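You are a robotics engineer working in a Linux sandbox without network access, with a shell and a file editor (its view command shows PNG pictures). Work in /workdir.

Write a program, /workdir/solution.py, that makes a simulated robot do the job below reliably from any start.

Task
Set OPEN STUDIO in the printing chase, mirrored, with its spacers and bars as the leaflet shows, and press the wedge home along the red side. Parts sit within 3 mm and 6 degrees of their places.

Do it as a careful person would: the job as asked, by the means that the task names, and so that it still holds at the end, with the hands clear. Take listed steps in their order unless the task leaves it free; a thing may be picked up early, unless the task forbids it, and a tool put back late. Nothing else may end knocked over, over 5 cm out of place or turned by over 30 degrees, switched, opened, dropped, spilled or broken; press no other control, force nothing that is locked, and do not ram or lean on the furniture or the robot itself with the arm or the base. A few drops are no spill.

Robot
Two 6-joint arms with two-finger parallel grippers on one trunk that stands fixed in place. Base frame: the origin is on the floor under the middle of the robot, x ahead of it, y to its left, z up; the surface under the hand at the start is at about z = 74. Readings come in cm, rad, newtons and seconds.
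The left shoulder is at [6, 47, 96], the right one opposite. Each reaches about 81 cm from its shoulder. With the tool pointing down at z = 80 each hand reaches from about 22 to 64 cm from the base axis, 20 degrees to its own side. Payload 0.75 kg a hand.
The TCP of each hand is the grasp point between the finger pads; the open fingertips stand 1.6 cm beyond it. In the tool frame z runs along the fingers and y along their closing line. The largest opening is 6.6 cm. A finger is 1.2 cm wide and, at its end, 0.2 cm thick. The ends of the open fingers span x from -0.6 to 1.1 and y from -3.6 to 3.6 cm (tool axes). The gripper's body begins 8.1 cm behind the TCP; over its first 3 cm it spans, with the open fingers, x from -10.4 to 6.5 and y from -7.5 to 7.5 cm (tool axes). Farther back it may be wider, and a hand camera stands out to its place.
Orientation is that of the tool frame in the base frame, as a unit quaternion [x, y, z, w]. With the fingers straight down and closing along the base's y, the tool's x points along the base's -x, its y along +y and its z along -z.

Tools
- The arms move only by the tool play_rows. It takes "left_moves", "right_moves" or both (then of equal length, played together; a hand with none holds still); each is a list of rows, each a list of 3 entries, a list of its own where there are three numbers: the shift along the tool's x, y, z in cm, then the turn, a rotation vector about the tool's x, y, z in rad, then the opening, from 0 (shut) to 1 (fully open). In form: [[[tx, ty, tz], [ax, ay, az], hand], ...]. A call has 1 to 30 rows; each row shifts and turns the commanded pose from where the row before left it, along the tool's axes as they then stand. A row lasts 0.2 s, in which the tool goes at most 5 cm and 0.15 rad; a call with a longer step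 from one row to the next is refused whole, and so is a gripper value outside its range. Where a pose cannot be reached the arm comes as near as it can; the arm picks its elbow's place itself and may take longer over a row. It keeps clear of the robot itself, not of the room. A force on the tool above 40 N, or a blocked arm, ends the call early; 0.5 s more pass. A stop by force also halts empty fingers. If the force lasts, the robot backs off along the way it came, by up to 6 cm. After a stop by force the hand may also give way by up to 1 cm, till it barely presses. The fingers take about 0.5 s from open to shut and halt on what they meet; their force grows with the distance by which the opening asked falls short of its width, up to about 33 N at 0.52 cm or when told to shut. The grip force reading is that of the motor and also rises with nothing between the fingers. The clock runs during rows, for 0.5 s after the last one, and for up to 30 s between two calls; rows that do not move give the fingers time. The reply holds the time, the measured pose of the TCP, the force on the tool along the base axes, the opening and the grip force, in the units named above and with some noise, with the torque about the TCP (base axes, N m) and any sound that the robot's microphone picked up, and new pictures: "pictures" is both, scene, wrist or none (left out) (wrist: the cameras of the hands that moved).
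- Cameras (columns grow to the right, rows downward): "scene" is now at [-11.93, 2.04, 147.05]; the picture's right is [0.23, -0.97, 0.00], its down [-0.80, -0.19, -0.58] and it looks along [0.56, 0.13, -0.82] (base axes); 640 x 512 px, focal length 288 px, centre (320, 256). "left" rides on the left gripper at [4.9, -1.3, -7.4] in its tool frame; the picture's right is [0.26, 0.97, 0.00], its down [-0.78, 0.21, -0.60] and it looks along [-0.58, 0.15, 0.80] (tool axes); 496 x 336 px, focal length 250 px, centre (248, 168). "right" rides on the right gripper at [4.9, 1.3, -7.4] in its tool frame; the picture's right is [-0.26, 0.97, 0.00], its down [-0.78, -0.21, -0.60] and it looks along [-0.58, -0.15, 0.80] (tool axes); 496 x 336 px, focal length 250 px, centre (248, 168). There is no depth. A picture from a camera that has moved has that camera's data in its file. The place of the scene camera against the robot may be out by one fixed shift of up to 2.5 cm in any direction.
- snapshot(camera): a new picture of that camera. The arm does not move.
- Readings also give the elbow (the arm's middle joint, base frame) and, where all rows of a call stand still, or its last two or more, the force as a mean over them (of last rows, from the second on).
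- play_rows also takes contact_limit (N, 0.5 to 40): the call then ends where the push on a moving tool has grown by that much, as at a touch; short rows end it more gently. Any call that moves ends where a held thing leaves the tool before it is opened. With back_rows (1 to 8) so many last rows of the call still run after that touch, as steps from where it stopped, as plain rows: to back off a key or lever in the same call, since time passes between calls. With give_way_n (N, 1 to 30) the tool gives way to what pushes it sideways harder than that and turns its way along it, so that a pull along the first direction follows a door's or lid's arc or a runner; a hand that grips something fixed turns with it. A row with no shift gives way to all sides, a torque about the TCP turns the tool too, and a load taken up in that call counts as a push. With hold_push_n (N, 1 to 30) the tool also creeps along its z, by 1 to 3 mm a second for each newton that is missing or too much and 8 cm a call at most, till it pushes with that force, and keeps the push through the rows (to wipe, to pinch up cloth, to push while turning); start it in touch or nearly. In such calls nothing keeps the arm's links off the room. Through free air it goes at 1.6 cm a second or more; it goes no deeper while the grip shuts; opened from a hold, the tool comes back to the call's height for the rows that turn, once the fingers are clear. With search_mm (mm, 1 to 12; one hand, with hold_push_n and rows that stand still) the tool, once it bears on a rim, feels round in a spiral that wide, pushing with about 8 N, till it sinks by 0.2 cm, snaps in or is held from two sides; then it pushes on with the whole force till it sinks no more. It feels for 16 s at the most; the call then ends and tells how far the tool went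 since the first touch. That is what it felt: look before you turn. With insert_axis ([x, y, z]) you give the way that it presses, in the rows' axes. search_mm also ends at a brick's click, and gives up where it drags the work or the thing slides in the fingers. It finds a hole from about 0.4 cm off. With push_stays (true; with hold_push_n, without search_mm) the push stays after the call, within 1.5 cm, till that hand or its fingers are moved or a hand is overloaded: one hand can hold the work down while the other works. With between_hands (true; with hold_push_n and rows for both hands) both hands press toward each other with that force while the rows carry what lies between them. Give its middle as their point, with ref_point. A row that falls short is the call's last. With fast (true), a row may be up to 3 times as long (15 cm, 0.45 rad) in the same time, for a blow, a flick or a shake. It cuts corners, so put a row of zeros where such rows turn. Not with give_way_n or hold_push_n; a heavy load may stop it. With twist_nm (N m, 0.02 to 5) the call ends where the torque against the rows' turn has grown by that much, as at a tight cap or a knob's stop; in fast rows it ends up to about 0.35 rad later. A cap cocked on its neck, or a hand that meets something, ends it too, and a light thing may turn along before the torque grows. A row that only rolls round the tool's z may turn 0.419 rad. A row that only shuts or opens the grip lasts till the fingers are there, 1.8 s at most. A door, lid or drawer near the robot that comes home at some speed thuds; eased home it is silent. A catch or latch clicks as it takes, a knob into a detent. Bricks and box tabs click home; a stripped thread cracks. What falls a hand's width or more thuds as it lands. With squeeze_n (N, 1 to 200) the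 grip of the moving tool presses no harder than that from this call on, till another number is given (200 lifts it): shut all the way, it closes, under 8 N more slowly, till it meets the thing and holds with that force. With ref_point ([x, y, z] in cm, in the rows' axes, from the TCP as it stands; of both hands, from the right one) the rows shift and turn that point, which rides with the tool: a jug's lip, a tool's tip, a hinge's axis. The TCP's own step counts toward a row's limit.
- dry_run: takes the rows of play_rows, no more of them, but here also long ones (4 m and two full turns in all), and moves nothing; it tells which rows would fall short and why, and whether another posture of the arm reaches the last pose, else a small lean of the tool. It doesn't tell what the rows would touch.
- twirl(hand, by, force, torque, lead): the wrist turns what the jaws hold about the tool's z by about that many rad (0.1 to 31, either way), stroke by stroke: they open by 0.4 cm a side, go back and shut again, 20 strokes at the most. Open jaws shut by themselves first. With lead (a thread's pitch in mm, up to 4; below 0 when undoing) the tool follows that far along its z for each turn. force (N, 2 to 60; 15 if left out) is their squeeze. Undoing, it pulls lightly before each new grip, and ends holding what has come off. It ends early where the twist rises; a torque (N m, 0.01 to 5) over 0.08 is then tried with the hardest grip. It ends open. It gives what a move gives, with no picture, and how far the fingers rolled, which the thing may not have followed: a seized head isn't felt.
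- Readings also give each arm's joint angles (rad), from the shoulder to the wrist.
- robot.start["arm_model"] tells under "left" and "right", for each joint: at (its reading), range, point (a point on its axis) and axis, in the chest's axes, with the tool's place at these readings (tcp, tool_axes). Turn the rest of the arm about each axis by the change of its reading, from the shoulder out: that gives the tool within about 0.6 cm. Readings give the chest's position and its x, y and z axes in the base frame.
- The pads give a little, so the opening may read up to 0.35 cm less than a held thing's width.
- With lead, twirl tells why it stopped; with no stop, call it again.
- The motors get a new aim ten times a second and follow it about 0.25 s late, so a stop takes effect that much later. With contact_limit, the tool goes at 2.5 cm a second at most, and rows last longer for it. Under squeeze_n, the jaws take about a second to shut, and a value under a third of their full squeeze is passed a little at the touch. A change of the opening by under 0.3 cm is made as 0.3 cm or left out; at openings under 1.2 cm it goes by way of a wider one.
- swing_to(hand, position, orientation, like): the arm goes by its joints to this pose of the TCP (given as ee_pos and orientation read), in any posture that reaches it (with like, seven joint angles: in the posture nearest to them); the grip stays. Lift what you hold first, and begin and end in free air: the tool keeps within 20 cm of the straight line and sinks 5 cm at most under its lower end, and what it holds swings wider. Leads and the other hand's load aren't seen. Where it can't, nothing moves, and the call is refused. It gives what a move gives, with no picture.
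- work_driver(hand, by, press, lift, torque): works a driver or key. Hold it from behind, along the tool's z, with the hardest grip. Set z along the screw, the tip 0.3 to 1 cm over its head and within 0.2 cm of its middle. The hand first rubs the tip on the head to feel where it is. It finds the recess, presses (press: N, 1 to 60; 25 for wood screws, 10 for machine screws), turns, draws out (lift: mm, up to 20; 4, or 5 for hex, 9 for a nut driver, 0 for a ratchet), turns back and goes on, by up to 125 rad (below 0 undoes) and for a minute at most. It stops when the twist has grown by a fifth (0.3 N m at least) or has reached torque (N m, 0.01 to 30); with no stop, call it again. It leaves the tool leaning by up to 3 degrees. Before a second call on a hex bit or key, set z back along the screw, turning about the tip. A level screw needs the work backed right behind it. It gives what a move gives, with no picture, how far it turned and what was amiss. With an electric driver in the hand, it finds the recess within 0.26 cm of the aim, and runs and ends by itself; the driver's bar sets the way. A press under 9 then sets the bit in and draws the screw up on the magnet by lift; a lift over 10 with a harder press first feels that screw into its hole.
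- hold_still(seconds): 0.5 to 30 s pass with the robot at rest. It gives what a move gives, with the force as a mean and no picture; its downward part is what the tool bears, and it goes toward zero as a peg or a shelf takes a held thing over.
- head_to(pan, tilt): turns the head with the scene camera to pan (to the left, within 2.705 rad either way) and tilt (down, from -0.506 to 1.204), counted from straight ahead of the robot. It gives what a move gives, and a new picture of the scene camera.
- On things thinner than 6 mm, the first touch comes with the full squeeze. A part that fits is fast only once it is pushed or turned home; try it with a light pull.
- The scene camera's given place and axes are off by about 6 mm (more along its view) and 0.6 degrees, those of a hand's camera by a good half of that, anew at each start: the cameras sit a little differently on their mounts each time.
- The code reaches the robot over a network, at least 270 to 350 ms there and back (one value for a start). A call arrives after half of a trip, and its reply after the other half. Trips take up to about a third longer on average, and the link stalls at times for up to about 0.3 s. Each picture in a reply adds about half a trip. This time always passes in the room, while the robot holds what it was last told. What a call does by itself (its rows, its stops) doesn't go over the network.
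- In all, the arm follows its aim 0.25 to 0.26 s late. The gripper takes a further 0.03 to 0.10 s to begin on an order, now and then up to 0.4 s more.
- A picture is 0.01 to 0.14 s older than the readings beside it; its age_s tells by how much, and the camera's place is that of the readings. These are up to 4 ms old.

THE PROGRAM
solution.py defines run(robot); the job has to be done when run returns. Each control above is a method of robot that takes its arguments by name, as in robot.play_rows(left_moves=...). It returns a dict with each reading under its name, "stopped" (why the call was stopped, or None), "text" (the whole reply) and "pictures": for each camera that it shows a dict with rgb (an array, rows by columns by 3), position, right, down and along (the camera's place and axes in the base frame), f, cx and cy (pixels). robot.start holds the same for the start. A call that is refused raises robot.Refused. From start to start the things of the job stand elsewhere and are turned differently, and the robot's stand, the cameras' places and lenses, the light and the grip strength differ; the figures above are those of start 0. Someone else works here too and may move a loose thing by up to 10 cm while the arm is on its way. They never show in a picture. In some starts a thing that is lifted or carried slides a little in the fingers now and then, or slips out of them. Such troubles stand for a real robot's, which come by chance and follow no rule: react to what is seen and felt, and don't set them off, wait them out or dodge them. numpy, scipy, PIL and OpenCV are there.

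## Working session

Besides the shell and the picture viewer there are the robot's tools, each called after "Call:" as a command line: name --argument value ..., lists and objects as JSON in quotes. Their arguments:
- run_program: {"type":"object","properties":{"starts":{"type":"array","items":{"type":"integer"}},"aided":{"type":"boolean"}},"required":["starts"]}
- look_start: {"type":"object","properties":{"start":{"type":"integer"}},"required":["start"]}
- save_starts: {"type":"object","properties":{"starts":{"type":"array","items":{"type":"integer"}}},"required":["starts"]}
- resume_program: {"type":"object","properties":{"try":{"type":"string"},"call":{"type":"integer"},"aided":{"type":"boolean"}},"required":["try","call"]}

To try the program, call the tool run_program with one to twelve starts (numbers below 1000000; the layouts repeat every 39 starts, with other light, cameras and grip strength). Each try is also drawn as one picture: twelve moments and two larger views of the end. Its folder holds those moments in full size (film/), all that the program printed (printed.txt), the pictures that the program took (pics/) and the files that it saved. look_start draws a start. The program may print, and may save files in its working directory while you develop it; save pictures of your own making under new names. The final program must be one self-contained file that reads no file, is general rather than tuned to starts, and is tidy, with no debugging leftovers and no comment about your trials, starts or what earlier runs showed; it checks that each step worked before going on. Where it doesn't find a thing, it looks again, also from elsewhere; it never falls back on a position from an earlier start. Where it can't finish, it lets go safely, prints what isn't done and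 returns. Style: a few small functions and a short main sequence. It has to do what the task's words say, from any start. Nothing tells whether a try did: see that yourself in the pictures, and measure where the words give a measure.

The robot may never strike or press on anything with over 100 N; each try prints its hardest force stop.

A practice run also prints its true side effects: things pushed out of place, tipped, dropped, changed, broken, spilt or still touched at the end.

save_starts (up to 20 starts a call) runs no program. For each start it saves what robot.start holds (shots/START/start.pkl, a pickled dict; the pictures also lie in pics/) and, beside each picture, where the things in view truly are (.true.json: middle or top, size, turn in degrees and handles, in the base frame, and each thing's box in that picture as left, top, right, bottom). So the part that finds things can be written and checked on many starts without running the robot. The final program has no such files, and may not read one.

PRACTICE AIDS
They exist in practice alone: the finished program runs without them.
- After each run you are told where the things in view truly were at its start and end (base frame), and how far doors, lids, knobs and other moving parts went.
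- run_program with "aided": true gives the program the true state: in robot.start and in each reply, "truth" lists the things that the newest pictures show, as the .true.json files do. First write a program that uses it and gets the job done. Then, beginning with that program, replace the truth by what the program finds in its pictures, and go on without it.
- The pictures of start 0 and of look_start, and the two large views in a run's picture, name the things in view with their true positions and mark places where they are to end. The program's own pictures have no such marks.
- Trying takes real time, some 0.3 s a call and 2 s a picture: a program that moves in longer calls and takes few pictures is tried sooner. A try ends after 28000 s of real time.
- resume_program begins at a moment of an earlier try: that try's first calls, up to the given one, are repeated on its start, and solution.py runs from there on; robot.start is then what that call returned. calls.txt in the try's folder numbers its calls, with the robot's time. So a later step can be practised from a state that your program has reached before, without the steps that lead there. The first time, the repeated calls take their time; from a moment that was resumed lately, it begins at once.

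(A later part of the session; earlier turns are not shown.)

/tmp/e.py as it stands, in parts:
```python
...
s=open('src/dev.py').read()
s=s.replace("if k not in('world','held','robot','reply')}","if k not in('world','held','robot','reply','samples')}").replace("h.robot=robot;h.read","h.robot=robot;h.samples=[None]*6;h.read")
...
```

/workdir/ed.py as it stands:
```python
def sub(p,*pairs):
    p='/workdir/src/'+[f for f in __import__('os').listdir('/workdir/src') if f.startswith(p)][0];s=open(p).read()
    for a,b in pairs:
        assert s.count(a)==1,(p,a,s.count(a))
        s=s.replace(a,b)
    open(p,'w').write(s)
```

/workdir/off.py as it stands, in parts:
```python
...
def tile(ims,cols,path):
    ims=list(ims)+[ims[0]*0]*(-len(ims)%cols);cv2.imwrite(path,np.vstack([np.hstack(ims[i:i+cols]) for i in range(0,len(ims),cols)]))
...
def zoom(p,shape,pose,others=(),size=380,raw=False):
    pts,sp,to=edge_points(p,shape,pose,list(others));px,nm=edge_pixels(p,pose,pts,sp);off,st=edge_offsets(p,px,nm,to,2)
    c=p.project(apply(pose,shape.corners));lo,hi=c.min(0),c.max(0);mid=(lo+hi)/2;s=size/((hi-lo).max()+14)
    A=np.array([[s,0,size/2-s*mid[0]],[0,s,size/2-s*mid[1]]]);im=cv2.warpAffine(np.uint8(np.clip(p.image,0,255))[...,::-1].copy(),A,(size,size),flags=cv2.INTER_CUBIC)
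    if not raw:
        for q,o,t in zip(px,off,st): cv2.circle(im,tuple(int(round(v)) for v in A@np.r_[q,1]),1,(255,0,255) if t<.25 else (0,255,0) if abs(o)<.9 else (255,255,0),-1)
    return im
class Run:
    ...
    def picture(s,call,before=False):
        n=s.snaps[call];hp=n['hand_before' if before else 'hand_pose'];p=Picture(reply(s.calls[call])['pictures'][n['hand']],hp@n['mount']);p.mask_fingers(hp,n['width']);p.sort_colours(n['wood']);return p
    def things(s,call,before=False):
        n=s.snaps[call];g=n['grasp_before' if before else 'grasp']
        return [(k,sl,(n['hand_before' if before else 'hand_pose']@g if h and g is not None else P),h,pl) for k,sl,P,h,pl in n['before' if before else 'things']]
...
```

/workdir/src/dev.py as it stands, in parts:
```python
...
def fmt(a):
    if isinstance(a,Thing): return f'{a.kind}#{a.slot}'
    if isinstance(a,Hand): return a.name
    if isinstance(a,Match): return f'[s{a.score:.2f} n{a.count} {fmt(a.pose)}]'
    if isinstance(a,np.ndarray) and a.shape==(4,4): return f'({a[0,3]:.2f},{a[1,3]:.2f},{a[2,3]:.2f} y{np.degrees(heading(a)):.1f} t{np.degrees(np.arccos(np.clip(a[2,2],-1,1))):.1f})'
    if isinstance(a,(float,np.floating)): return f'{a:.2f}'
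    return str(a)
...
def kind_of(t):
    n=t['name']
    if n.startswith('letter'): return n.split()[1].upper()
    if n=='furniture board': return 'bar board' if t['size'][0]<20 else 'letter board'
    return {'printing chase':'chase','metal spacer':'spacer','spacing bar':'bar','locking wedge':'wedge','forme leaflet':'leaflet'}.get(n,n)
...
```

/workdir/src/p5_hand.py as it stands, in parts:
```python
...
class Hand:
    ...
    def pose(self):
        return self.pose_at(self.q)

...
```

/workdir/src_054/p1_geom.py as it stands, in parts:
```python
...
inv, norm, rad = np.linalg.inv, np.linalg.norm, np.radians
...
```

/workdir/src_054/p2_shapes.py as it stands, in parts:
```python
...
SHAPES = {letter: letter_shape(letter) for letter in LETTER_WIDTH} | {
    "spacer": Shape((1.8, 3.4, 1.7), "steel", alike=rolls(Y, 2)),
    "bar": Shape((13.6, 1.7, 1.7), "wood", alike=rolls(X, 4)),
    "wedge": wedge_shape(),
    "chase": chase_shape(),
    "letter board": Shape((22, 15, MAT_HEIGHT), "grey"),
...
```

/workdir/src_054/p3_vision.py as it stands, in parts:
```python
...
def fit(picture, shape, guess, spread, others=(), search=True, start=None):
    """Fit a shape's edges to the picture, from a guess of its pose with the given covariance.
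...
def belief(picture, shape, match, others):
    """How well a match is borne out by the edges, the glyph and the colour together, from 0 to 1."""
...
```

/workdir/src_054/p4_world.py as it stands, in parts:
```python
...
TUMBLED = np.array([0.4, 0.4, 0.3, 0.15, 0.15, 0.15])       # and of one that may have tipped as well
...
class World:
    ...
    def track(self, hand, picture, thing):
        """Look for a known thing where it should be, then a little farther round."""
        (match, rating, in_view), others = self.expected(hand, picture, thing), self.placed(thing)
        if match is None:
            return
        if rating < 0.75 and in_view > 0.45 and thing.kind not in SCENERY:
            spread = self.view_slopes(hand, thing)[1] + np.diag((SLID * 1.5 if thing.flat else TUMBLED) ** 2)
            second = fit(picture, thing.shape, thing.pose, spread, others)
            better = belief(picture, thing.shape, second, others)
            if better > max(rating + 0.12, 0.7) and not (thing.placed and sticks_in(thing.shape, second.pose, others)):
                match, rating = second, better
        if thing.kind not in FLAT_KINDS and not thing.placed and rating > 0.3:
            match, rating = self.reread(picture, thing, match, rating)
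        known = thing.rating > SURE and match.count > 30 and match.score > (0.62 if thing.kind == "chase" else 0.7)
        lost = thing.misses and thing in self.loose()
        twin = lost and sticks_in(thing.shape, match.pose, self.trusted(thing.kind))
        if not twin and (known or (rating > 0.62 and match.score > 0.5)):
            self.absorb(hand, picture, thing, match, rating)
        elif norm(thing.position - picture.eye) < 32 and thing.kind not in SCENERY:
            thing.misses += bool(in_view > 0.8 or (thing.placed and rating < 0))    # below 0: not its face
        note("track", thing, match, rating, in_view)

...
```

View /workdir/v/a.png

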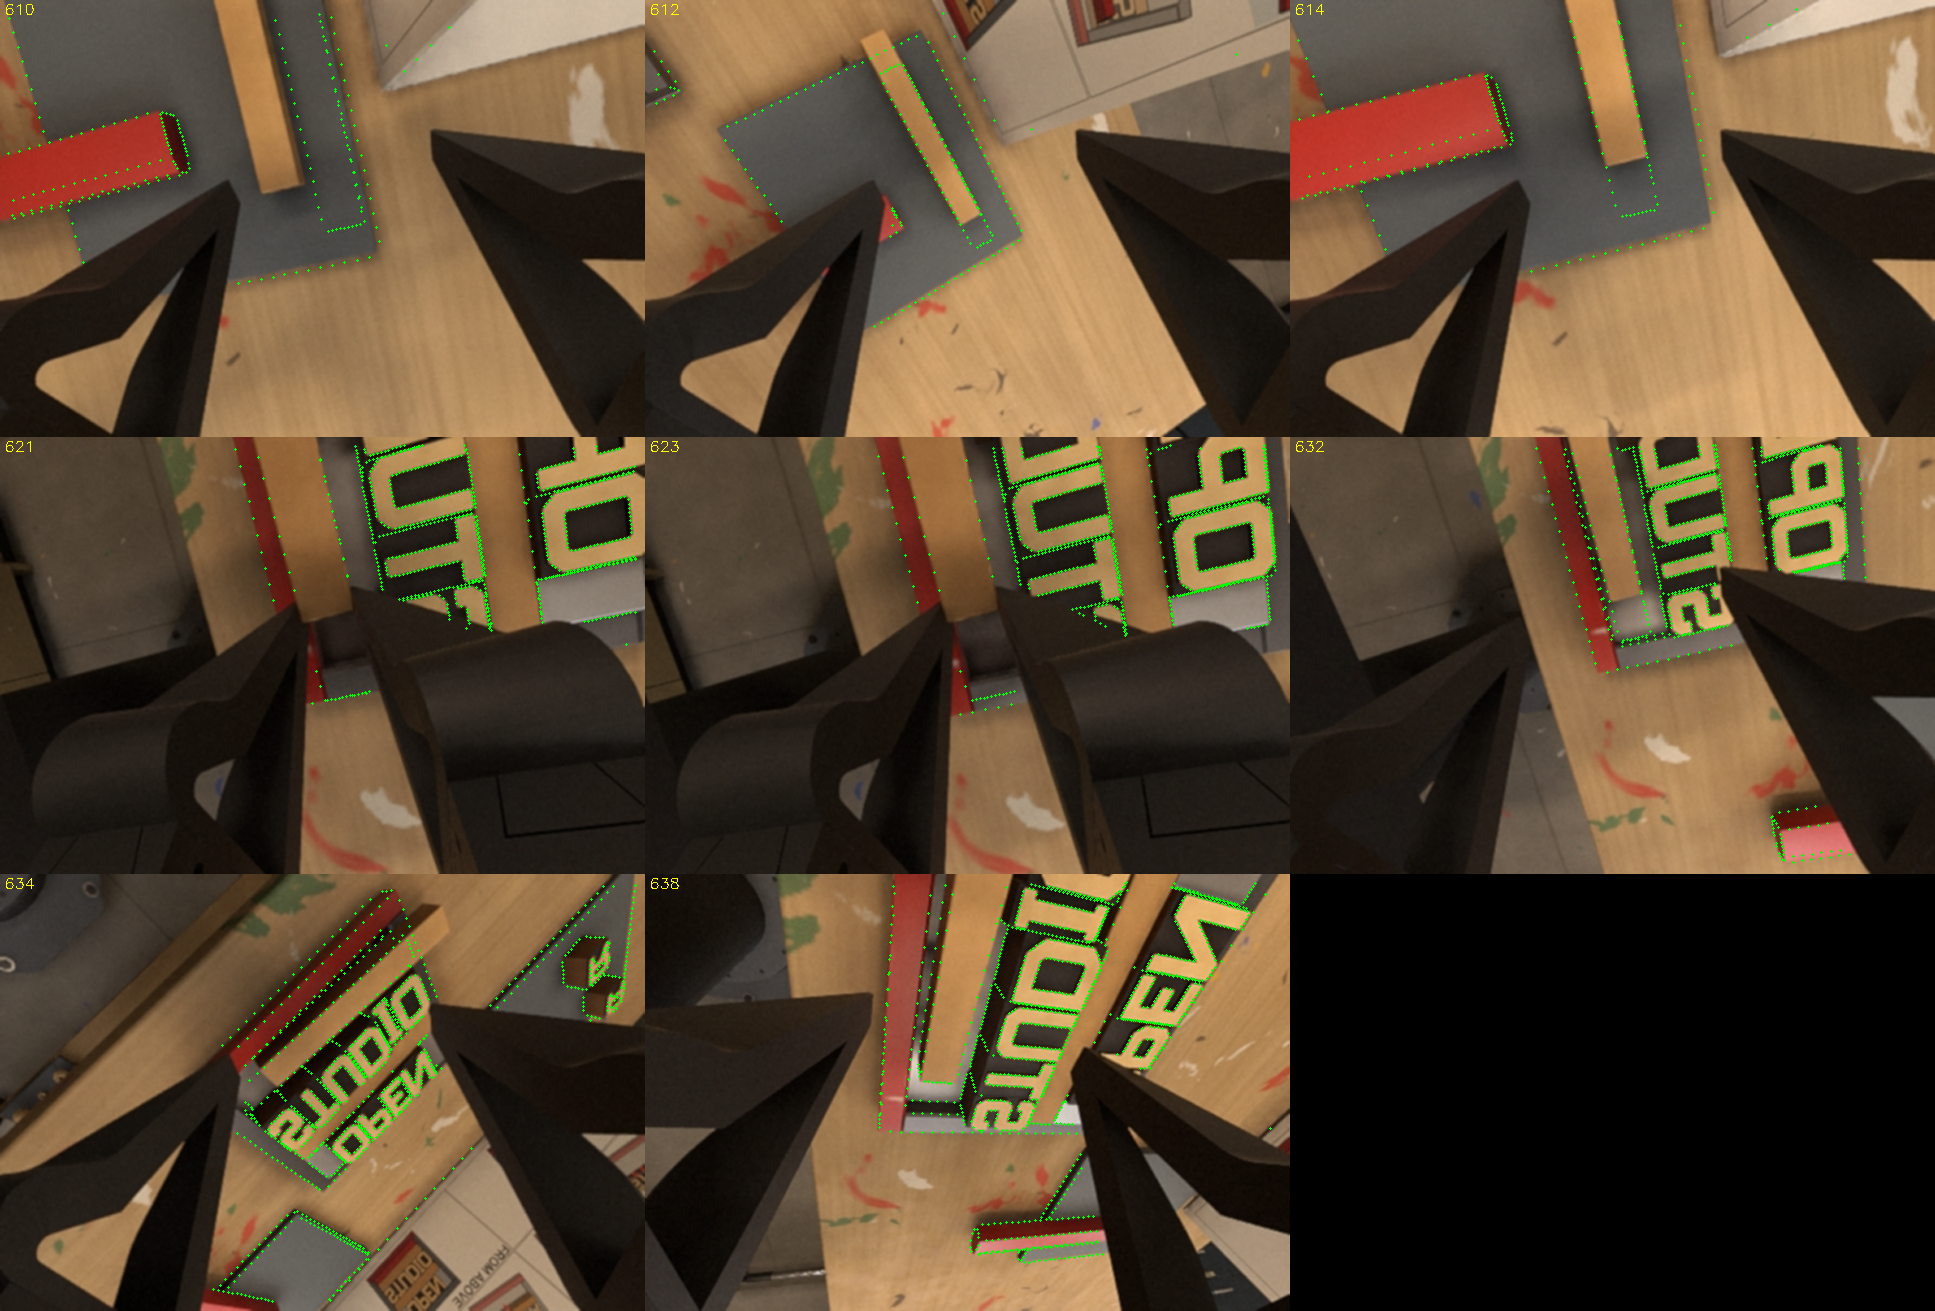

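```bash
cd /workdir && sed -n 259,384p src/p3_vision.py; cat runs/04[2-7]*/log.txt runs/05[0-4]*/log.txt | grep -A1 '!examine \(bar\|wedge\)' | grep -v '^--' | paste - - | awk '{print $3,$4,$5,$0}' | sed 's/#[0-9]*//' | sort -k2,2n | cut -c1-230 | head -40
```

```text
def belief(picture, shape, match, others):
    """How well a match is borne out by the edges, the glyph and the colour together, from 0 to 1."""
    outline = outline_points(picture, shape, match.pose, list(others))
    if match.count < 12 or len(outline[0]) < 4:
        return 0.0
    likeness = glyph_likeness(picture, shape, match.pose, others)
    if likeness is not None:
        return min(match.score + 0.15, 2 * likeness - 0.85)
    contrast = min(outline_rating(picture, shape, match.pose[None], *outline, 1)[0] / 0.75, 1)
    if shape.colour == "wood" and match.count > 60:     # a bar may have the table's own colour
        contrast = max(contrast, 6 * (match.score - 0.8))
    colour = colour_likeness(picture, shape, match.pose, others)
    return min((match.score + contrast) * (colour + 1) / 4, 0.6 + match.count / 80)


# ---------------------------------------------------------------- spotting things anywhere in a picture

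def top_views(picture, layer, centre, reach, cell, angles):
    """A level square round the centre as seen from above, turned by each angle, with its frame."""
    size = int(2 * reach / cell)
    camera = np.array([[picture.focal, 0, picture.centre[0]], [0, picture.focal, picture.centre[1]], Z])
    for angle in angles:
        frame = shift(centre) @ turn(Z, angle) @ shift(-reach, -reach, 0)
        warp = camera @ (inv(picture.pose) @ frame)[:3, [0, 1, 3]] * (cell, cell, 1)
        yield frame, cv2.warpPerspective(layer, warp, (size, size), flags=cv2.INTER_LINEAR | cv2.WARP_INVERSE_MAP)


def peaks(rating, least, count=12):
    rows, columns = np.nonzero((rating > least) & (rating == cv2.dilate(rating, np.ones((5, 5)))))
    best = np.argsort(-rating[rows, columns])[:count]
    return zip(rating[rows, columns][best], np.c_[columns, rows][best])


def best_apart(spots, apart, count):
    """The best of the spots (rating, kind, pose), no two of them close together."""
    kept = []
    for spot in sorted(spots, key=lambda spot: -spot[0]):
        if len(kept) < count and all(norm(spot[2][:2, 3] - other[2][:2, 3]) > apart for other in kept):
            kept.append(spot)
    return kept


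def spot_letters(picture, centre, reach):
    """Likely upright letters, by the correlation of their faces with top views."""
    spots, layer = [], np.dstack([picture.image[..., 0], picture.colours["dark"] * picture.clear, picture.clear])
    level = (*centre[:2], TABLE + MAT_HEIGHT / 2 + 2 * FACE)
    for frame, view in top_views(picture, layer, level, reach, PIXEL, rad(np.arange(0, 180, 10))):
        dark, clear = (cv2.blur(view[..., k], (15, 21), anchor=(0, 0)) for k in (1, 2))
        shades, gate = view[..., 0].copy(), (dark > 0.08) & (dark < 0.8) & (clear > 0.85)
        for kind in LETTER_WIDTH:
            glyph = SHAPES[kind].glyph
            for flip in range(2 // len(SHAPES[kind].alike)):
                rating = cv2.matchTemplate(shades, np.rot90(glyph, 2 * flip).copy(), cv2.TM_CCOEFF_NORMED)
                for value, cell in peaks(rating * gate[:len(rating), :rating.shape[1]], 0.5):
                    middle = (cell + (np.array(glyph.shape[::-1]) - 1) / 2) * PIXEL
                    spots.append((value, kind, frame @ shift(*middle, -FACE) @ turn(Z, np.pi * flip)))
    return best_apart(spots, 1.8, 18)


def spot_boxes(picture, kind, rest, centre, reach):
    """Likely places of a box-like thing that rests in a given way, by the steps in its colour round its top."""
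    shape, spots = SHAPES[kind], []
    half = np.abs(rest[:3, :3]) @ shape.half
    cell, colour = max(0.17, half[:2].max() / 24), shape.colour_at(rest)
    a, b = np.round(half[:2] / cell).astype(int)
    level = (*centre[:2], TABLE + 2 * half[2] + (MAT_HEIGHT / 2 if shape.radius < 8 else 0))
    layer = np.dstack([picture.colours[colour], picture.clear])
    layer = cv2.GaussianBlur(layer, (0, 0), max(0.3, 0.6 * cell * picture.focal / norm(picture.eye - level)))
    slack = np.ones((2 * int((0.35 if colour in LIT else 0.75) / cell) + 1,) * 2)
    for frame, view in top_views(picture, layer, level, reach, cell, rad(np.arange(0, 180, 5 if a + b > 24 else 10))):
        clear, rating = view[..., 1] > 0.9, 0
        for axis, window, offset in ((0, (2 * a - 1, 1), b), (1, (1, 2 * b - 1), a)):
            for sign in (1, -1):
                steps = np.where(clear, np.tanh(sign * np.gradient(view[..., 0], axis=axis) / 0.18), 0.2)
                rating += np.roll(cv2.dilate(cv2.blur(steps, window), slack), sign * offset, axis) / 4
        filling = cv2.blur(np.where(clear, view[..., 0], 0.25), (2 * a - 1, 2 * b - 1))
        rating = cv2.GaussianBlur(np.float32(rating * np.minimum(filling / 0.5, 1)), (0, 0), len(slack) / 3)
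        spots += [(value, kind, frame @ shift(*(spot * cell), -half[2]) @ rest) for value, spot in peaks(rating, 0.25)]
    elsewhere = best_apart(spots, 8, 3)[1:] if kind == "chase" else []      # a board with the wedge looks like it
    return best_apart(spots, 1.0, 3 if shape.radius > 8 else 6) + elsewhere


def spotting_spread(picture, shape, pose):
    """Covariance of a pose that comes from a top view: sure across the line of sight only."""
    sight, spread = pose[:3, 3] - picture.eye, np.zeros((6, 6))
    loose = 0.3 if shape.colour == "grey" else 1
    spread[:3, :3] = np.diag([1, 1, loose ** 4]) * (0.1 + 0.045 * shape.radius) ** 2
    spread[:3, :3] += np.outer(sight, sight) * (0.025 * loose) ** 2
    angles = np.minimum(0.5 / np.maximum(np.roll(shape.half, 1), np.roll(shape.half, 2)), 0.2)
    squeeze = np.diag([loose, loose, 0.6]) @ pose[:3, :3] * angles
    spread[3:, 3:] = squeeze @ squeeze.T
    return spread


def readings(kind, pose):
    """The kinds and poses that a thing could be mistaken for."""
    shape = SHAPES[kind]
    if shape.glyph is not None and pose[2, 2] > 0.7:
        return [(other, pose @ flip) for other in LETTER_WIDTH
                for flip in (UPRIGHT, HALF_TURN)[:2 // len(SHAPES[other].alike)]]
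    if kind == "wedge" and abs(pose[2, 2]) > 0.7:
        return [(kind, pose), (kind, pose @ turn(X, np.pi))]
    if kind == "spacer" and abs(pose[2, 1]) > 0.7:      # a lying one looks so when half of it is hidden
        top = shift(0.8 * Y * np.sign(pose[2, 1]))
        return [(kind, pose @ top @ roll @ inv(top)) for roll in [UPRIGHT] + QUARTER_TURNS]
    if kind in ("chase", "wedge") or shape.glyph is not None:
        return [(kind, pose), (kind, pose @ turn(np.eye(3)[np.abs(pose[2, :3]).argmax()], np.pi))]
    return [(kind, pose)]


def recognise(picture, kind, pose, others, search=True):
    """Fit the likeliest readings of a spot; gives the belief, kind and match of the best one."""
    def likeness(kind, pose):
        return glyph_likeness(picture, SHAPES[kind], pose, others)
    shape, results = SHAPES[kind], []
    spread = spotting_spread(picture, shape, pose)
    if search:
        pose = fit(picture, shape, pose, spread, others).pose
    choices = readings(kind, pose)
    search = len(choices) > 1 and kind in ("chase", "spacer")
    if kind in LETTER_WIDTH:
        choices = sorted(choices, key=lambda choice: -(likeness(*choice) or 0))[:3]
    for kind, pose in choices:
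        match = fit(picture, SHAPES[kind], pose, spread, others, search)
        results.append((belief(picture, SHAPES[kind], match, others), kind, match))
    return max(results, key=lambda result: result[0] + 2 * (likeness(result[1], result[2].pose) or 0.9))
wedge 0.47 0.52  681 !examine wedge#18 0.47 0.52 [-0.9   0.4   0.05 -0.01  0.01  0.08]	 681 !set wedge#18 left 1.28 [-0.   -0.2   0.05  0.   -0.   -0.  ] False true(-0.8,-1.7,0.6 y4 t90) ch[36.9, -1.6]-94
wedge 0.60 0.77  206 !examine wedge#16 0.60 0.77 [-0.11 -0.13  0.61 -0.09  0.03 -0.01]	 206 !set wedge#16 right 0.30 [ 0.99 -0.27  0.58 -0.02 -0.09 -0.  ] False true(1.1,-0.2,0.7 y0 t175) ch[37.4, -1.5]-93
bar 0.63 0.96 1011 !examine bar#16 0.63 0.96 [-0.48 -0.04  0.67 -0.1  -0.02 -0.08]	1011 !set bar#16 right 2.00 [ 1.3  -1.38  0.67  0.02 -0.1   0.01] True true(1.2,-1.3,0.7 y1 t5) ch[36.7, -5.7]-93
wedge 0.65 0.75  624 !examine wedge#20 0.65 0.75 [-0.53  0.18 -0.08  0.02  0.46 -0.  ]	 624 !set wedge#20 left 1.13 [-0.18 -0.6  -0.1  -0.46  0.    0.  ] True true(-0.0,-0.2,0.0 y0 t180) ch[37.8, -1.9]-93
wedge 0.65 0.75  669 !examine wedge#20 0.65 0.75 [-0.48  0.03 -0.04  0.01  0.46  0.  ]	 669 !set wedge#20 right 0.30 [ 0.01 -0.57 -0.07 -0.45 -0.    0.  ] True true(0.1,-0.2,0.0 y0 t180) ch[37.8, -1.9]-93
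bar 0.68 0.95  562 !examine bar#19 0.68 0.95 [-0.28 -0.14  0.62 -0.09  0.04  0.01]	 562 !set bar#19 right 5.36 [ 0.56 -1.36  0.6  -0.04 -0.09 -0.  ] True true(0.5,-1.3,0.7 y-1 t5) ch[37.1, 3.5]-90
wedge 0.70 0.90  657 !examine wedge#19 0.70 0.90 [-0.    0.12  0.62  0.09 -0.03  0.  ]	 657 !set wedge#19 left 0.50 [-0.7  -0.22  0.61  0.02  0.09 -0.  ] False true(-0.7,-0.1,0.7 y0 t5) ch[36.7, 14.0]-90
bar 0.71 0.75  634 !examine bar#18 0.71 0.75 [-0.25  0.09  0.52  0.1  -0.    0.04]	 634 !set bar#18 right 5.09 [-0.51 -0.98  0.07  0.    0.   -0.05] True true(-2.4,-1.2,0.8 y0 t6) ch[37.0, 13.9]-90
wedge 0.81 0.83  560 !examine wedge#20 0.81 0.83 [-0.04  0.06  0.02 -0.01  0.01 -0.  ]	 560 !pressed [-0.06 -0.24  0.02  0.   -0.01 -0.01] True true(0.0,-0.2,0.1 y0 t0) ch[36.3, 4.1]-88
bar 0.84 0.86  566 !examine bar#18 0.84 0.86 [-0.01  0.05  0.03 -0.01  0.03 -0.  ]	 566 !set bar#18 right 2.15 [ 0.03 -1.07  0.03  0.    0.   -0.02] True true(0.0,-1.1,0.0 y-1 t0) ch[37.8, -1.9]-93
wedge 0.84 0.89  727 !examine wedge#20 0.84 0.89 [-0.07 -0.02  0.17  0.01  0.01  0.01]	 727 !set wedge#20 left 1.10 [ 0.01 -0.11  0.04 -0.   -0.   -0.  ] True true(0.1,-0.2,0.2 y0 t0) ch[37.8, -1.9]-93
wedge 0.84 0.91  708 !examine wedge#18 0.84 0.91 [ 0.11 -0.05  0.16  0.01 -0.06  0.  ]	 708 !set wedge#18 left 1.17 [-0.01 -0.2   0.1  -0.    0.    0.  ] True true(-0.0,-0.2,0.2 y0 t0) ch[37.0, -1.7]-94
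bar 0.85 0.86  567 !examine bar#15 0.85 0.86 [-0.05  0.01  0.09  0.01  0.03  0.  ]	 567 !set bar#15 right 2.15 [ 0.12 -1.24  0.03 -0.   -0.    0.01] True true(0.0,-1.2,0.0 y0 t0) ch[37.0, -1.7]-94
bar 0.86 0.97  290 !examine bar#19 0.86 0.97 [-0.25 -0.09  0.67 -0.09  0.   -0.01]	 290 !set bar#19 left 0.65 [ 1.44 -0.97  0.67 -0.   -0.09  0.  ] True true(1.3,-0.9,0.7 y0 t6) ch[35.8, 8.9]-89
wedge 0.86 0.90  783 !examine wedge#19 0.86 0.90 [ 0.04  0.05  0.18 -0.01 -0.04 -0.  ]	 783 !set wedge#19 right 0.75 [-0.01 -0.15  0.08  0.    0.    0.  ] True true(-0.0,-0.1,0.2 y0 t0) ch[36.8, 3.9]-90
wedge 0.86 0.91  546 !examine wedge#20 0.86 0.91 [-0.09  0.05  0.1  -0.01  0.05 -0.  ]	 546 !set wedge#20 left 0.45 [-0.01 -0.17  0.09  0.   -0.    0.01] True true(0.0,-0.2,0.2 y0 t0) ch[36.3, 4.1]-88
wedge 0.86 0.91  612 !examine wedge#20 0.86 0.91 [-0.06 -0.02  0.04  0.01  0.04  0.  ]	 612 !pressed [-0.01 -0.21  0.04  0.   -0.   -0.  ] True true(0.0,-0.3,0.1 y0 t0) ch[36.8, 14.1]-89
wedge 0.86 0.91  613 !examine wedge#19 0.86 0.91 [ 0.02  0.    0.19  0.01 -0.05 -0.  ]	 613 !set wedge#19 right 1.20 [-0.03 -0.11  0.06 -0.    0.    0.  ] True true(-0.1,-0.3,0.2 y0 t0) ch[40.5, 4.0]-90
wedge 0.86 0.94  689 !examine wedge#18 0.86 0.94 [ 0.03 -0.02  0.2   0.01 -0.04 -0.  ]	 689 !set wedge#18 right 0.70 [-0.01 -0.11  0.08  0.   -0.    0.  ] True true(-0.1,-0.1,0.2 y0 t0) ch[37.4, 3.9]-89
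bar 0.87 0.86  539 !examine bar#18 0.87 0.86 [-0.03 -0.    0.08 -0.   -0.01 -0.  ]	 539 !set bar#18 right 1.70 [ 0.01 -1.3   0.04  0.    0.   -0.03] True true(-0.0,-1.3,0.0 y-2 t0) ch[40.5, 4.0]-90
bar 0.87 0.86  586 !examine bar#19 0.87 0.86 [-0.03  0.08  0.11 -0.02 -0.03 -0.01]	 586 !set bar#19 right 3.12 [ 0.05 -1.25  0.03  0.   -0.   -0.  ] True true(0.1,-1.3,0.0 y0 t0) ch[37.2, -6.4]-90
bar 0.87 0.88  316 !examine bar#18 0.87 0.88 [ 0.01 -0.01  0.07 -0.01 -0.02  0.  ]	 316 !set bar#18 right 2.64 [ 0.03 -0.98  0.04  0.    0.   -0.02] True true(0.0,-1.0,0.0 y-1 t0) ch[36.9, 9.2]-89
wedge 0.87 0.90  654 !examine wedge#19 0.87 0.90 [-0.08 -0.09  0.18  0.01  0.04  0.  ]	 654 !set wedge#19 right 0.80 [-0.04 -0.19  0.11  0.    0.    0.  ] True true(-0.0,-0.1,0.2 y0 t0) ch[37.8, 4.0]-90
wedge 0.87 0.91  565 !examine wedge#19 0.87 0.91 [-0.14  0.05  0.14 -0.01  0.06 -0.  ]	 565 !set wedge#19 left 0.50 [ 0.   -0.12  0.06  0.   -0.   -0.  ] True true(-0.1,-0.2,0.2 y0 t0) ch[36.5, 4.0]-88
wedge 0.87 0.94  712 !examine wedge#19 0.87 0.94 [ 0.03 -0.03  0.21 -0.01 -0.04  0.  ]	 712 !set wedge#19 left 0.35 [-0.02 -0.11  0.06  0.   -0.   -0.  ] True true(-0.0,-0.1,0.2 y0 t0) ch[37.3, 13.9]-90
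bar 0.88 0.88  364 !examine bar#17 0.88 0.88 [-0.02  0.09  0.06  0.01  0.01 -0.  ]	 364 !set bar#17 right 1.22 [ 0.16 -1.14  0.03 -0.    0.01 -0.01] True true(0.1,-1.1,0.0 y-1 t0) ch[37.1, 4.1]-89
bar 0.88 0.89  319 !examine bar#18 0.88 0.89 [ 0.    0.02  0.08  0.01 -0.01  0.  ]	 319 !set bar#18 right 4.34 [ 0.03 -1.42  0.04  0.   -0.    0.01] True true(0.1,-1.4,0.0 y1 t0) ch[37.1, 4.0]-90
bar 0.88 0.90  355 !examine bar#17 0.88 0.90 [ 0.01 -0.    0.05 -0.01 -0.01 -0.  ]	 355 !set bar#17 right 4.32 [ 0.03 -1.15  0.04  0.   -0.   -0.01] True true(0.0,-1.1,0.0 y0 t0) ch[37.0, 13.9]-90
bar 0.88 0.91  499 !examine bar#17 0.88 0.91 [ 0.05 -0.01  0.    0.02  0.01 -0.  ]	 499 !set bar#17 right 2.81 [ 0.03 -1.36  0.05  0.    0.    0.  ] True true(0.1,-1.4,0.0 y-1 t0) ch[40.7, 4.0]-89
wedge 0.88 0.88  632 !examine wedge#19 0.88 0.88 [ 0.01  0.03  0.17 -0.01 -0.04 -0.  ]	 632 !set wedge#19 right 0.50 [-0.04 -0.18  0.07  0.    0.    0.01] True true(-0.0,-0.3,0.2 y1 t0) ch[36.1, 4.0]-91
wedge 0.88 0.92  593 !examine wedge#19 0.88 0.92 [ 0.04 -0.02  0.22  0.01 -0.04  0.  ]	 593 !set wedge#19 right 0.76 [ 0.04 -0.17  0.09  0.    0.    0.  ] True true(-0.0,-0.1,0.2 y0 t0) ch[36.9, 3.9]-90
wedge 0.88 0.94  670 !examine wedge#19 0.88 0.94 [-0.07 -0.05  0.02  0.    0.06  0.01]	 670 !pressed [-0.03 -0.2   0.05 -0.   -0.   -0.01] True true(-0.1,-0.2,0.1 y0 t0) ch[37.0, 10.1]-88
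bar 0.89 0.89  345 !examine bar#19 0.89 0.89 [ 0.03  0.01  0.07 -0.01 -0.02  0.  ]	 345 !set bar#19 right 3.38 [ 0.03 -1.43  0.05  0.    0.    0.01] True true(0.0,-1.4,0.0 y0 t90) ch[40.7, 7.6]-90
bar 0.89 0.89  520 !examine bar#18 0.89 0.89 [-0.02  0.    0.1  -0.01  0.01 -0.  ]	 520 !set bar#18 right 4.24 [ 0.05 -0.97  0.05  0.   -0.    0.01] True true(0.1,-0.9,0.0 y1 t0) ch[36.6, 3.9]-90
bar 0.89 0.90  352 !examine bar#17 0.89 0.90 [-0.01  0.    0.04 -0.   -0.01  0.  ]	 352 !set bar#17 right 3.00 [ 0.02 -1.39  0.03  0.   -0.   -0.  ] True true(0.0,-1.4,0.0 y0 t0) ch[36.6, 10.2]-88
bar 0.89 0.90  535 !examine bar#17 0.89 0.90 [-0.02  0.03  0.11 -0.01 -0.01 -0.  ]	 535 !set bar#17 right 2.86 [ 0.08 -1.32  0.06  0.   -0.    0.  ] True true(0.1,-1.3,0.0 y0 t0) ch[36.9, 3.9]-90
bar 0.89 0.90  584 !examine bar#17 0.89 0.90 [-0.03  0.04  0.06 -0.01  0.04 -0.  ]	 584 !set bar#17 right 1.51 [ 0.07 -1.31  0.06  0.    0.    0.  ] True true(0.0,-1.3,0.0 y0 t0) ch[36.9, 3.8]-89
bar 0.89 0.91  590 !examine bar#19 0.89 0.91 [-0.04  0.03  0.06 -0.01  0.03 -0.  ]	 590 !set bar#19 right 4.64 [ 0.06 -1.34  0.05  0.   -0.    0.01] True true(-0.0,-1.3,0.0 y0 t0) ch[37.1, 3.5]-90
bar 0.89 0.91  613 !examine bar#20 0.89 0.91 [ 0.04  0.01  0.03 -0.   -0.   -0.  ]	 613 !set bar#20 left 4.49 [-0.05 -1.16  0.04  0.    0.   -0.  ] True true(0.0,-1.2,0.0 y0 t0) ch[37.3, 8.9]-89
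bar 0.89 0.95  279 !examine bar#17 0.89 0.95 [-0.05 -0.02  0.03 -0.    0.05  0.  ]	 279 !set bar#17 right 1.56 [ 0.   -1.49  0.04  0.   -0.    0.  ] True true(0.1,-1.5,0.0 y1 t0) ch[36.0, 9.0]-90
```

```bash
cd /workdir && export OMP_NUM_THREADS=1 && cat > t_along.py <<'E'
from off import *
import sys,os,re,multiprocessing as mp
def along_fit(picture,shape,pose,others):
    along=np.r_[2.5*pose[:3,0],0,0,0]
    m=fit(picture,shape,pose,np.outer(along,along)+np.diag((0.3*TUMBLED)**2),others)
    return m,belief(picture,shape,m,others)
def work(run):
    R=Run(run);out=[];n=0
    for line in open(f'runs/{run}/log.txt'):
        m=re.match(r'\s*(\d+) track (bar|wedge)#(\d+) \[s([\d.]+) n(\d+) .*\] (-?[\d.]+) ([\d.]+)',line)
        if not m: continue
        call,slot,rating=int(m[1]),int(m[3]),float(m[6])
        if not 0.3<rating<0.8 or call not in R.snaps: continue
        T=R.things(call);me=[t for t in T if t[1]==slot and t[0]==m[2]]
        if not me or me[0][4] or me[0][3]: continue
        p=R.picture(call);others=[(SHAPES[t[0]],t[2]) for t in T if t is not me[0]];n+=1
        mm,b=along_fit(p,SHAPES[m[2]],me[0][2],others);d=(inv(me[0][2])@mm.pose)[0,3]
        if b>max(0.8,rating+0.12) and abs(d)>0.5:
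            tr=[t['centre'] for t in R.calls[call][2].get('truth',[]) if kind_of(t)==m[2]]
            out.append(f'{run} {line.strip()[:90]} -> {fmt(mm)} {b:.2f} d{d:.1f} {tr}')
    return out,n
if __name__=='__main__':
    runs=[os.path.basename(r) for p in sys.argv[1:] for r in sorted(glob.glob(f'runs/{p}*')) if os.path.exists(r+'/snaps.pkl')]
    N=0
    with mp.Pool(2) as pool:
        for out,n in pool.imap(work,runs):
            N+=n
            for o in out: print(o,flush=True)
    print(N)
E
time timeout 570 python3 t_along.py 054 050 047 045 044
```

```text
054_start274 612 track bar#18 [s0.66 n70 (56.67,-5.86,75.47 y90.2 t10.4)] 0.72 1.00 -> [s1.00 n55 (56.63,-3.67,75.71 y90.1 t9.8)] 1.00 d2.2 [[56.2, -3.5, 75.6], [38.6, 13.8, 75.2]]
054_start274 614 track bar#18 [s0.59 n45 (56.50,-5.85,75.57 y90.0 t9.2)] 0.64 0.38 -> [s1.00 n26 (56.51,-3.67,75.67 y90.0 t9.3)] 0.93 d2.2 [[56.2, -3.5, 75.6], [38.6, 13.8, 75.2]]
054_start284 227 track bar#17 [s0.71 n21 (59.45,-15.94,75.66 y89.8 t0.3)] 0.65 0.25 -> [s0.87 n18 (59.50,-14.03,75.69 y89.6 t2.3)] 0.82 d1.9 [[63.4, -15.7, 75.6], [59.3, -15.7, 75.6]]
047_start165 584 track wedge#20 [s0.52 n24 (44.21,-19.28,74.77 y-93.2 t90.1)] 0.70 0.12 -> [s0.86 n25 (44.28,-19.84,74.69 y-92.9 t98.6)] 0.91 d0.6 [[44.6, -18.5, 74.7]]
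047_start178 105 track bar#16 [s1.00 n14 (58.26,-16.20,75.59 y90.1 t0.1)] 0.77 0.00 -> [s1.00 n24 (58.15,-18.67,75.66 y91.7 t1.8)] 0.90 d-2.5 [[58.4, -15.7, 75.6], [54.3, -15.7, 75.6]]
044_start92 56 track wedge#20 [s0.27 n32 (50.45,-27.00,76.31 y89.1 t10.9)] 0.31 0.00 -> [s0.82 n32 (50.26,-25.28,76.17 y88.4 t2.0)] 0.88 d1.7 [[50.3, -25.7, 76.1]]
044_start92 62 track wedge#20 [s0.28 n41 (50.50,-27.01,76.28 y89.2 t10.3)] 0.48 0.00 -> [s0.92 n40 (50.33,-25.10,76.17 y88.4 t2.2)] 0.94 d1.9 [[50.3, -25.7, 76.1]]
1045
real	0m31.400s
user	0m56.589s
sys	0m1.622s
```

```bash
cd /workdir && export OMP_NUM_THREADS=1 && cat > /tmp/e.py <<'E'
from ed import sub
sub('p4',('''                match, rating = second, better
''','''                match, rating = second, better
        if thing.kind in ("bar", "wedge") and not thing.placed and in_view > 0.3 and 0.4 < match.score < 0.8:
            along = np.r_[2.5 * match.pose[:3, 0], 0, 0, 0]     # its sides fit however far it has slid lengthwise
            slid = fit(picture, thing.shape, match.pose, np.outer(along, along) + np.diag(0.3 * TUMBLED) ** 2, others)
            if (better := belief(picture, thing.shape, slid, others)) > max(rating + 0.12, 0.8):
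                match, rating = slid, better
'''))
E
PYTHONPATH=. python3 /tmp/e.py; awk '$1>=476 && $1<=511' runs/054_start274/log.txt | grep -i "I#\|settled\|pushed\|eased\|!" | cut -c1-190;  echo; awk '$1>=474 && $1<=510' runs/054_start282/log.txt | grep -i "I#\|settled\|pushed\|eased\|!" | cut -c1-190; cat runs/04[2-7]*/log.txt runs/05[0-4]*/log.txt | grep '!set I#' | awk '{print $NF, $0}' | grep -c .;  grep '!set I#' runs/04[2-7]*/log.txt runs/05[0-4]*/log.txt | grep -v ' t0)' | cut -c1-200
```

```text
 479 absorb I#11 [s0.82 n17 (56.32,33.62,75.92 y89.8 t0.1)] 0.68 1.32
 479 track I#11 [s0.82 n17 (56.32,33.62,75.92 y89.8 t0.1)] 0.68 1.00
 479 !examine D#8 0.84 0.84 [ 0.04 -0.    0.11 -0.   -0.01  0.  ]
 479 !set D#8 left 1.35 [-0.23 -0.2   0.07  0.    0.    0.02] True true(-0.3,-0.2,0.1 y1 t0) ch[37.0, 13.9]-90
 481 absorb I#11 [s0.87 n78 (56.26,33.65,75.93 y89.7 t0.2)] 1.02 4.70
 481 track I#11 [s0.87 n78 (56.26,33.65,75.93 y89.7 t0.2)] 1.02 1.00
 486 settled 0.10
 487 settled 0.09
 488 take I#11 3.40 3.29 (0.05,0.07,1.84 y180.0 t157.3)
 492 load I#11 [s0.85 n73 (35.68,18.17,78.22 y-89.7 t0.7)] [-0.03  0.02  0.04  0.   -0.    0.  ]
 498 settled 0.06
 501 settled 0.08
 502 pushed (-3.44,-1.49,1.09 y0.4 t0.1) [-5.7, 9.3, 3.9]
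 503 pushed (-3.43,-1.37,1.05 y1.0 t0.5) [-6.8, 12.0, 11.8]
 504 eased (-3.63,-1.37,1.00 y0.8 t0.5) [4.6, -6.4, -3.5]
 508 track I#11 [s0.30 n53 (36.16,17.21,75.54 y-90.3 t0.1)] -1.31 1.00
 510 track I#11 [s0.24 n64 (36.11,17.33,75.57 y-92.6 t0.1)] -0.46 1.00
 510 !examine I#11 0.31 0.39 [ 0.25 -0.98  0.69 -0.03  0.41 -0.04]
 510 !set I#11 left 3.60 [-0.1  -0.9   0.05  0.    0.   -0.  ] False true(-2.0,-0.5,-0.5 y-89 t90) ch[37.0, 13.9]-90
 510 !earlier I#11 2 [-0.1  -0.9   0.05  0.    0.   -0.  ]

 474 absorb I#11 [s0.82 n38 (57.77,22.50,75.99 y27.4 t0.1)] 0.65 2.05
 474 track I#11 [s0.82 n38 (57.77,22.50,75.99 y27.4 t0.1)] 0.65 1.00
 474 !examine D#12 0.83 0.83 [ 0.02 -0.02  0.1  -0.    0.01  0.  ]
 474 !set D#12 left 1.35 [-0.17 -0.16  0.07 -0.    0.   -0.  ] True true(-0.1,-0.2,0.1 y0 t0) ch[40.5, 4.1]-90
 476 absorb I#11 [s0.86 n81 (57.74,22.47,75.98 y27.3 t0.1)] 1.01 0.98
 476 track I#11 [s0.86 n81 (57.74,22.47,75.98 y27.3 t0.1)] 1.01 1.00
 477 settled 0.08
 478 settled 0.03
 479 take I#11 3.40 3.30 (0.31,0.06,2.05 y179.9 t164.8)
 483 load I#11 [s0.58 n69 (38.45,8.06,78.14 y-88.6 t0.6)] [-0.03  0.04 -0.04 -0.01  0.   -0.01]
 483 !trouble the I does not sit in the fingers as it should 
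 485 load I#11 [s0.95 n66 (38.29,17.94,78.69 y-135.3 t0.4)] [-0.07  0.02  0.01  0.   -0.    0.  ]
 491 absorb I#11 [s0.93 n69 (38.25,18.02,75.12 y-135.0 t0.7)] 0.97 0.15
 491 track I#11 [s0.93 n69 (38.25,18.02,75.12 y-135.0 t0.7)] 0.97 1.00
 493 absorb I#11 [s0.88 n88 (38.18,17.99,75.09 y-134.8 t0.2)] 1.03 2.21
 493 track I#11 [s0.88 n88 (38.18,17.99,75.09 y-134.8 t0.2)] 1.03 1.00
 495 settled 0.08
 496 settled 0.11
 497 take I#11 3.40 3.30 (0.32,-0.12,1.84 y-0.1 t172.4)
 500 load I#11 [s0.87 n81 (38.44,7.88,78.87 y-89.1 t25.3)] [-0.24  0.03 -0.52  0.01 -0.45  0.  ]
 502 load I#11 [s0.82 n87 (38.30,7.28,77.95 y-89.6 t25.6)] [ 0.33 -0.02  0.48 -0.01  0.44  0.  ]
 504 load I#11 [s0.94 n78 (38.35,8.22,78.07 y-89.3 t16.4)] [-0.41  0.01  0.01  0.   -0.3  -0.  ]
 506 settled 0.09
 507 settled 1.18
 507 !trouble the left hand has met something 
103
runs/052_start211/log.txt:1276 !set I#13 left 0.95 [ 0.16 -0.11  0.29  0.02  0.59 -0.05] False true(-2.1,-0.4,-0.5 y-9 t90) ch[40.9, 7.5]-90
runs/054_start274/log.txt: 510 !set I#11 left 3.60 [-0.1  -0.9   0.05  0.    0.   -0.  ] False true(-2.0,-0.5,-0.5 y-89 t90) ch[37.0, 13.9]-90
```

```bash
cd /workdir && export OMP_NUM_THREADS=1 && python3 - <<'E'
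from off import *
R=Run('054_start282');ims=[]
for k in (483,485,500,502,504):
    p=R.picture(k);T=R.things(k);me=[t for t in T if t[3]][0];B=[t for t in R.things(k,True) if t[3]][0]
    ims+= [zoom(p,SHAPES['I'],me[2],size=380,raw=True),zoom(p,SHAPES['I'],me[2],size=380),zoom(R.picture(k,True),SHAPES['I'],B[2],size=380)]
    print(k,fmt(me[2]),[(t['centre'],t['yaw'],t['tilt']) for t in R.calls[k][2].get('truth',[]) if kind_of(t)=='I'])
tile([ims[3*i+j] for j in range(3) for i in range(5)],5,'v/a.png')
E
```

```text
483 (38.41,8.11,78.12 y-89.4 t0.5) [([38.8, 8.1, 78.1], 90.0, 0)]
485 (38.35,17.92,78.69 y-135.3 t0.5) [([38.8, 18.0, 78.7], 44.0, 1)]
500 (38.43,7.90,78.84 y-89.1 t25.3) [([38.8, 7.6, 78.4], 90.0, 1)]
502 (38.38,7.28,78.02 y-89.6 t25.6) [([38.7, 7.3, 78.0], 90.0, 26)]
504 (38.38,8.25,78.07 y-89.3 t16.5) [([38.7, 7.9, 78.1], 91.0, 1)]
```

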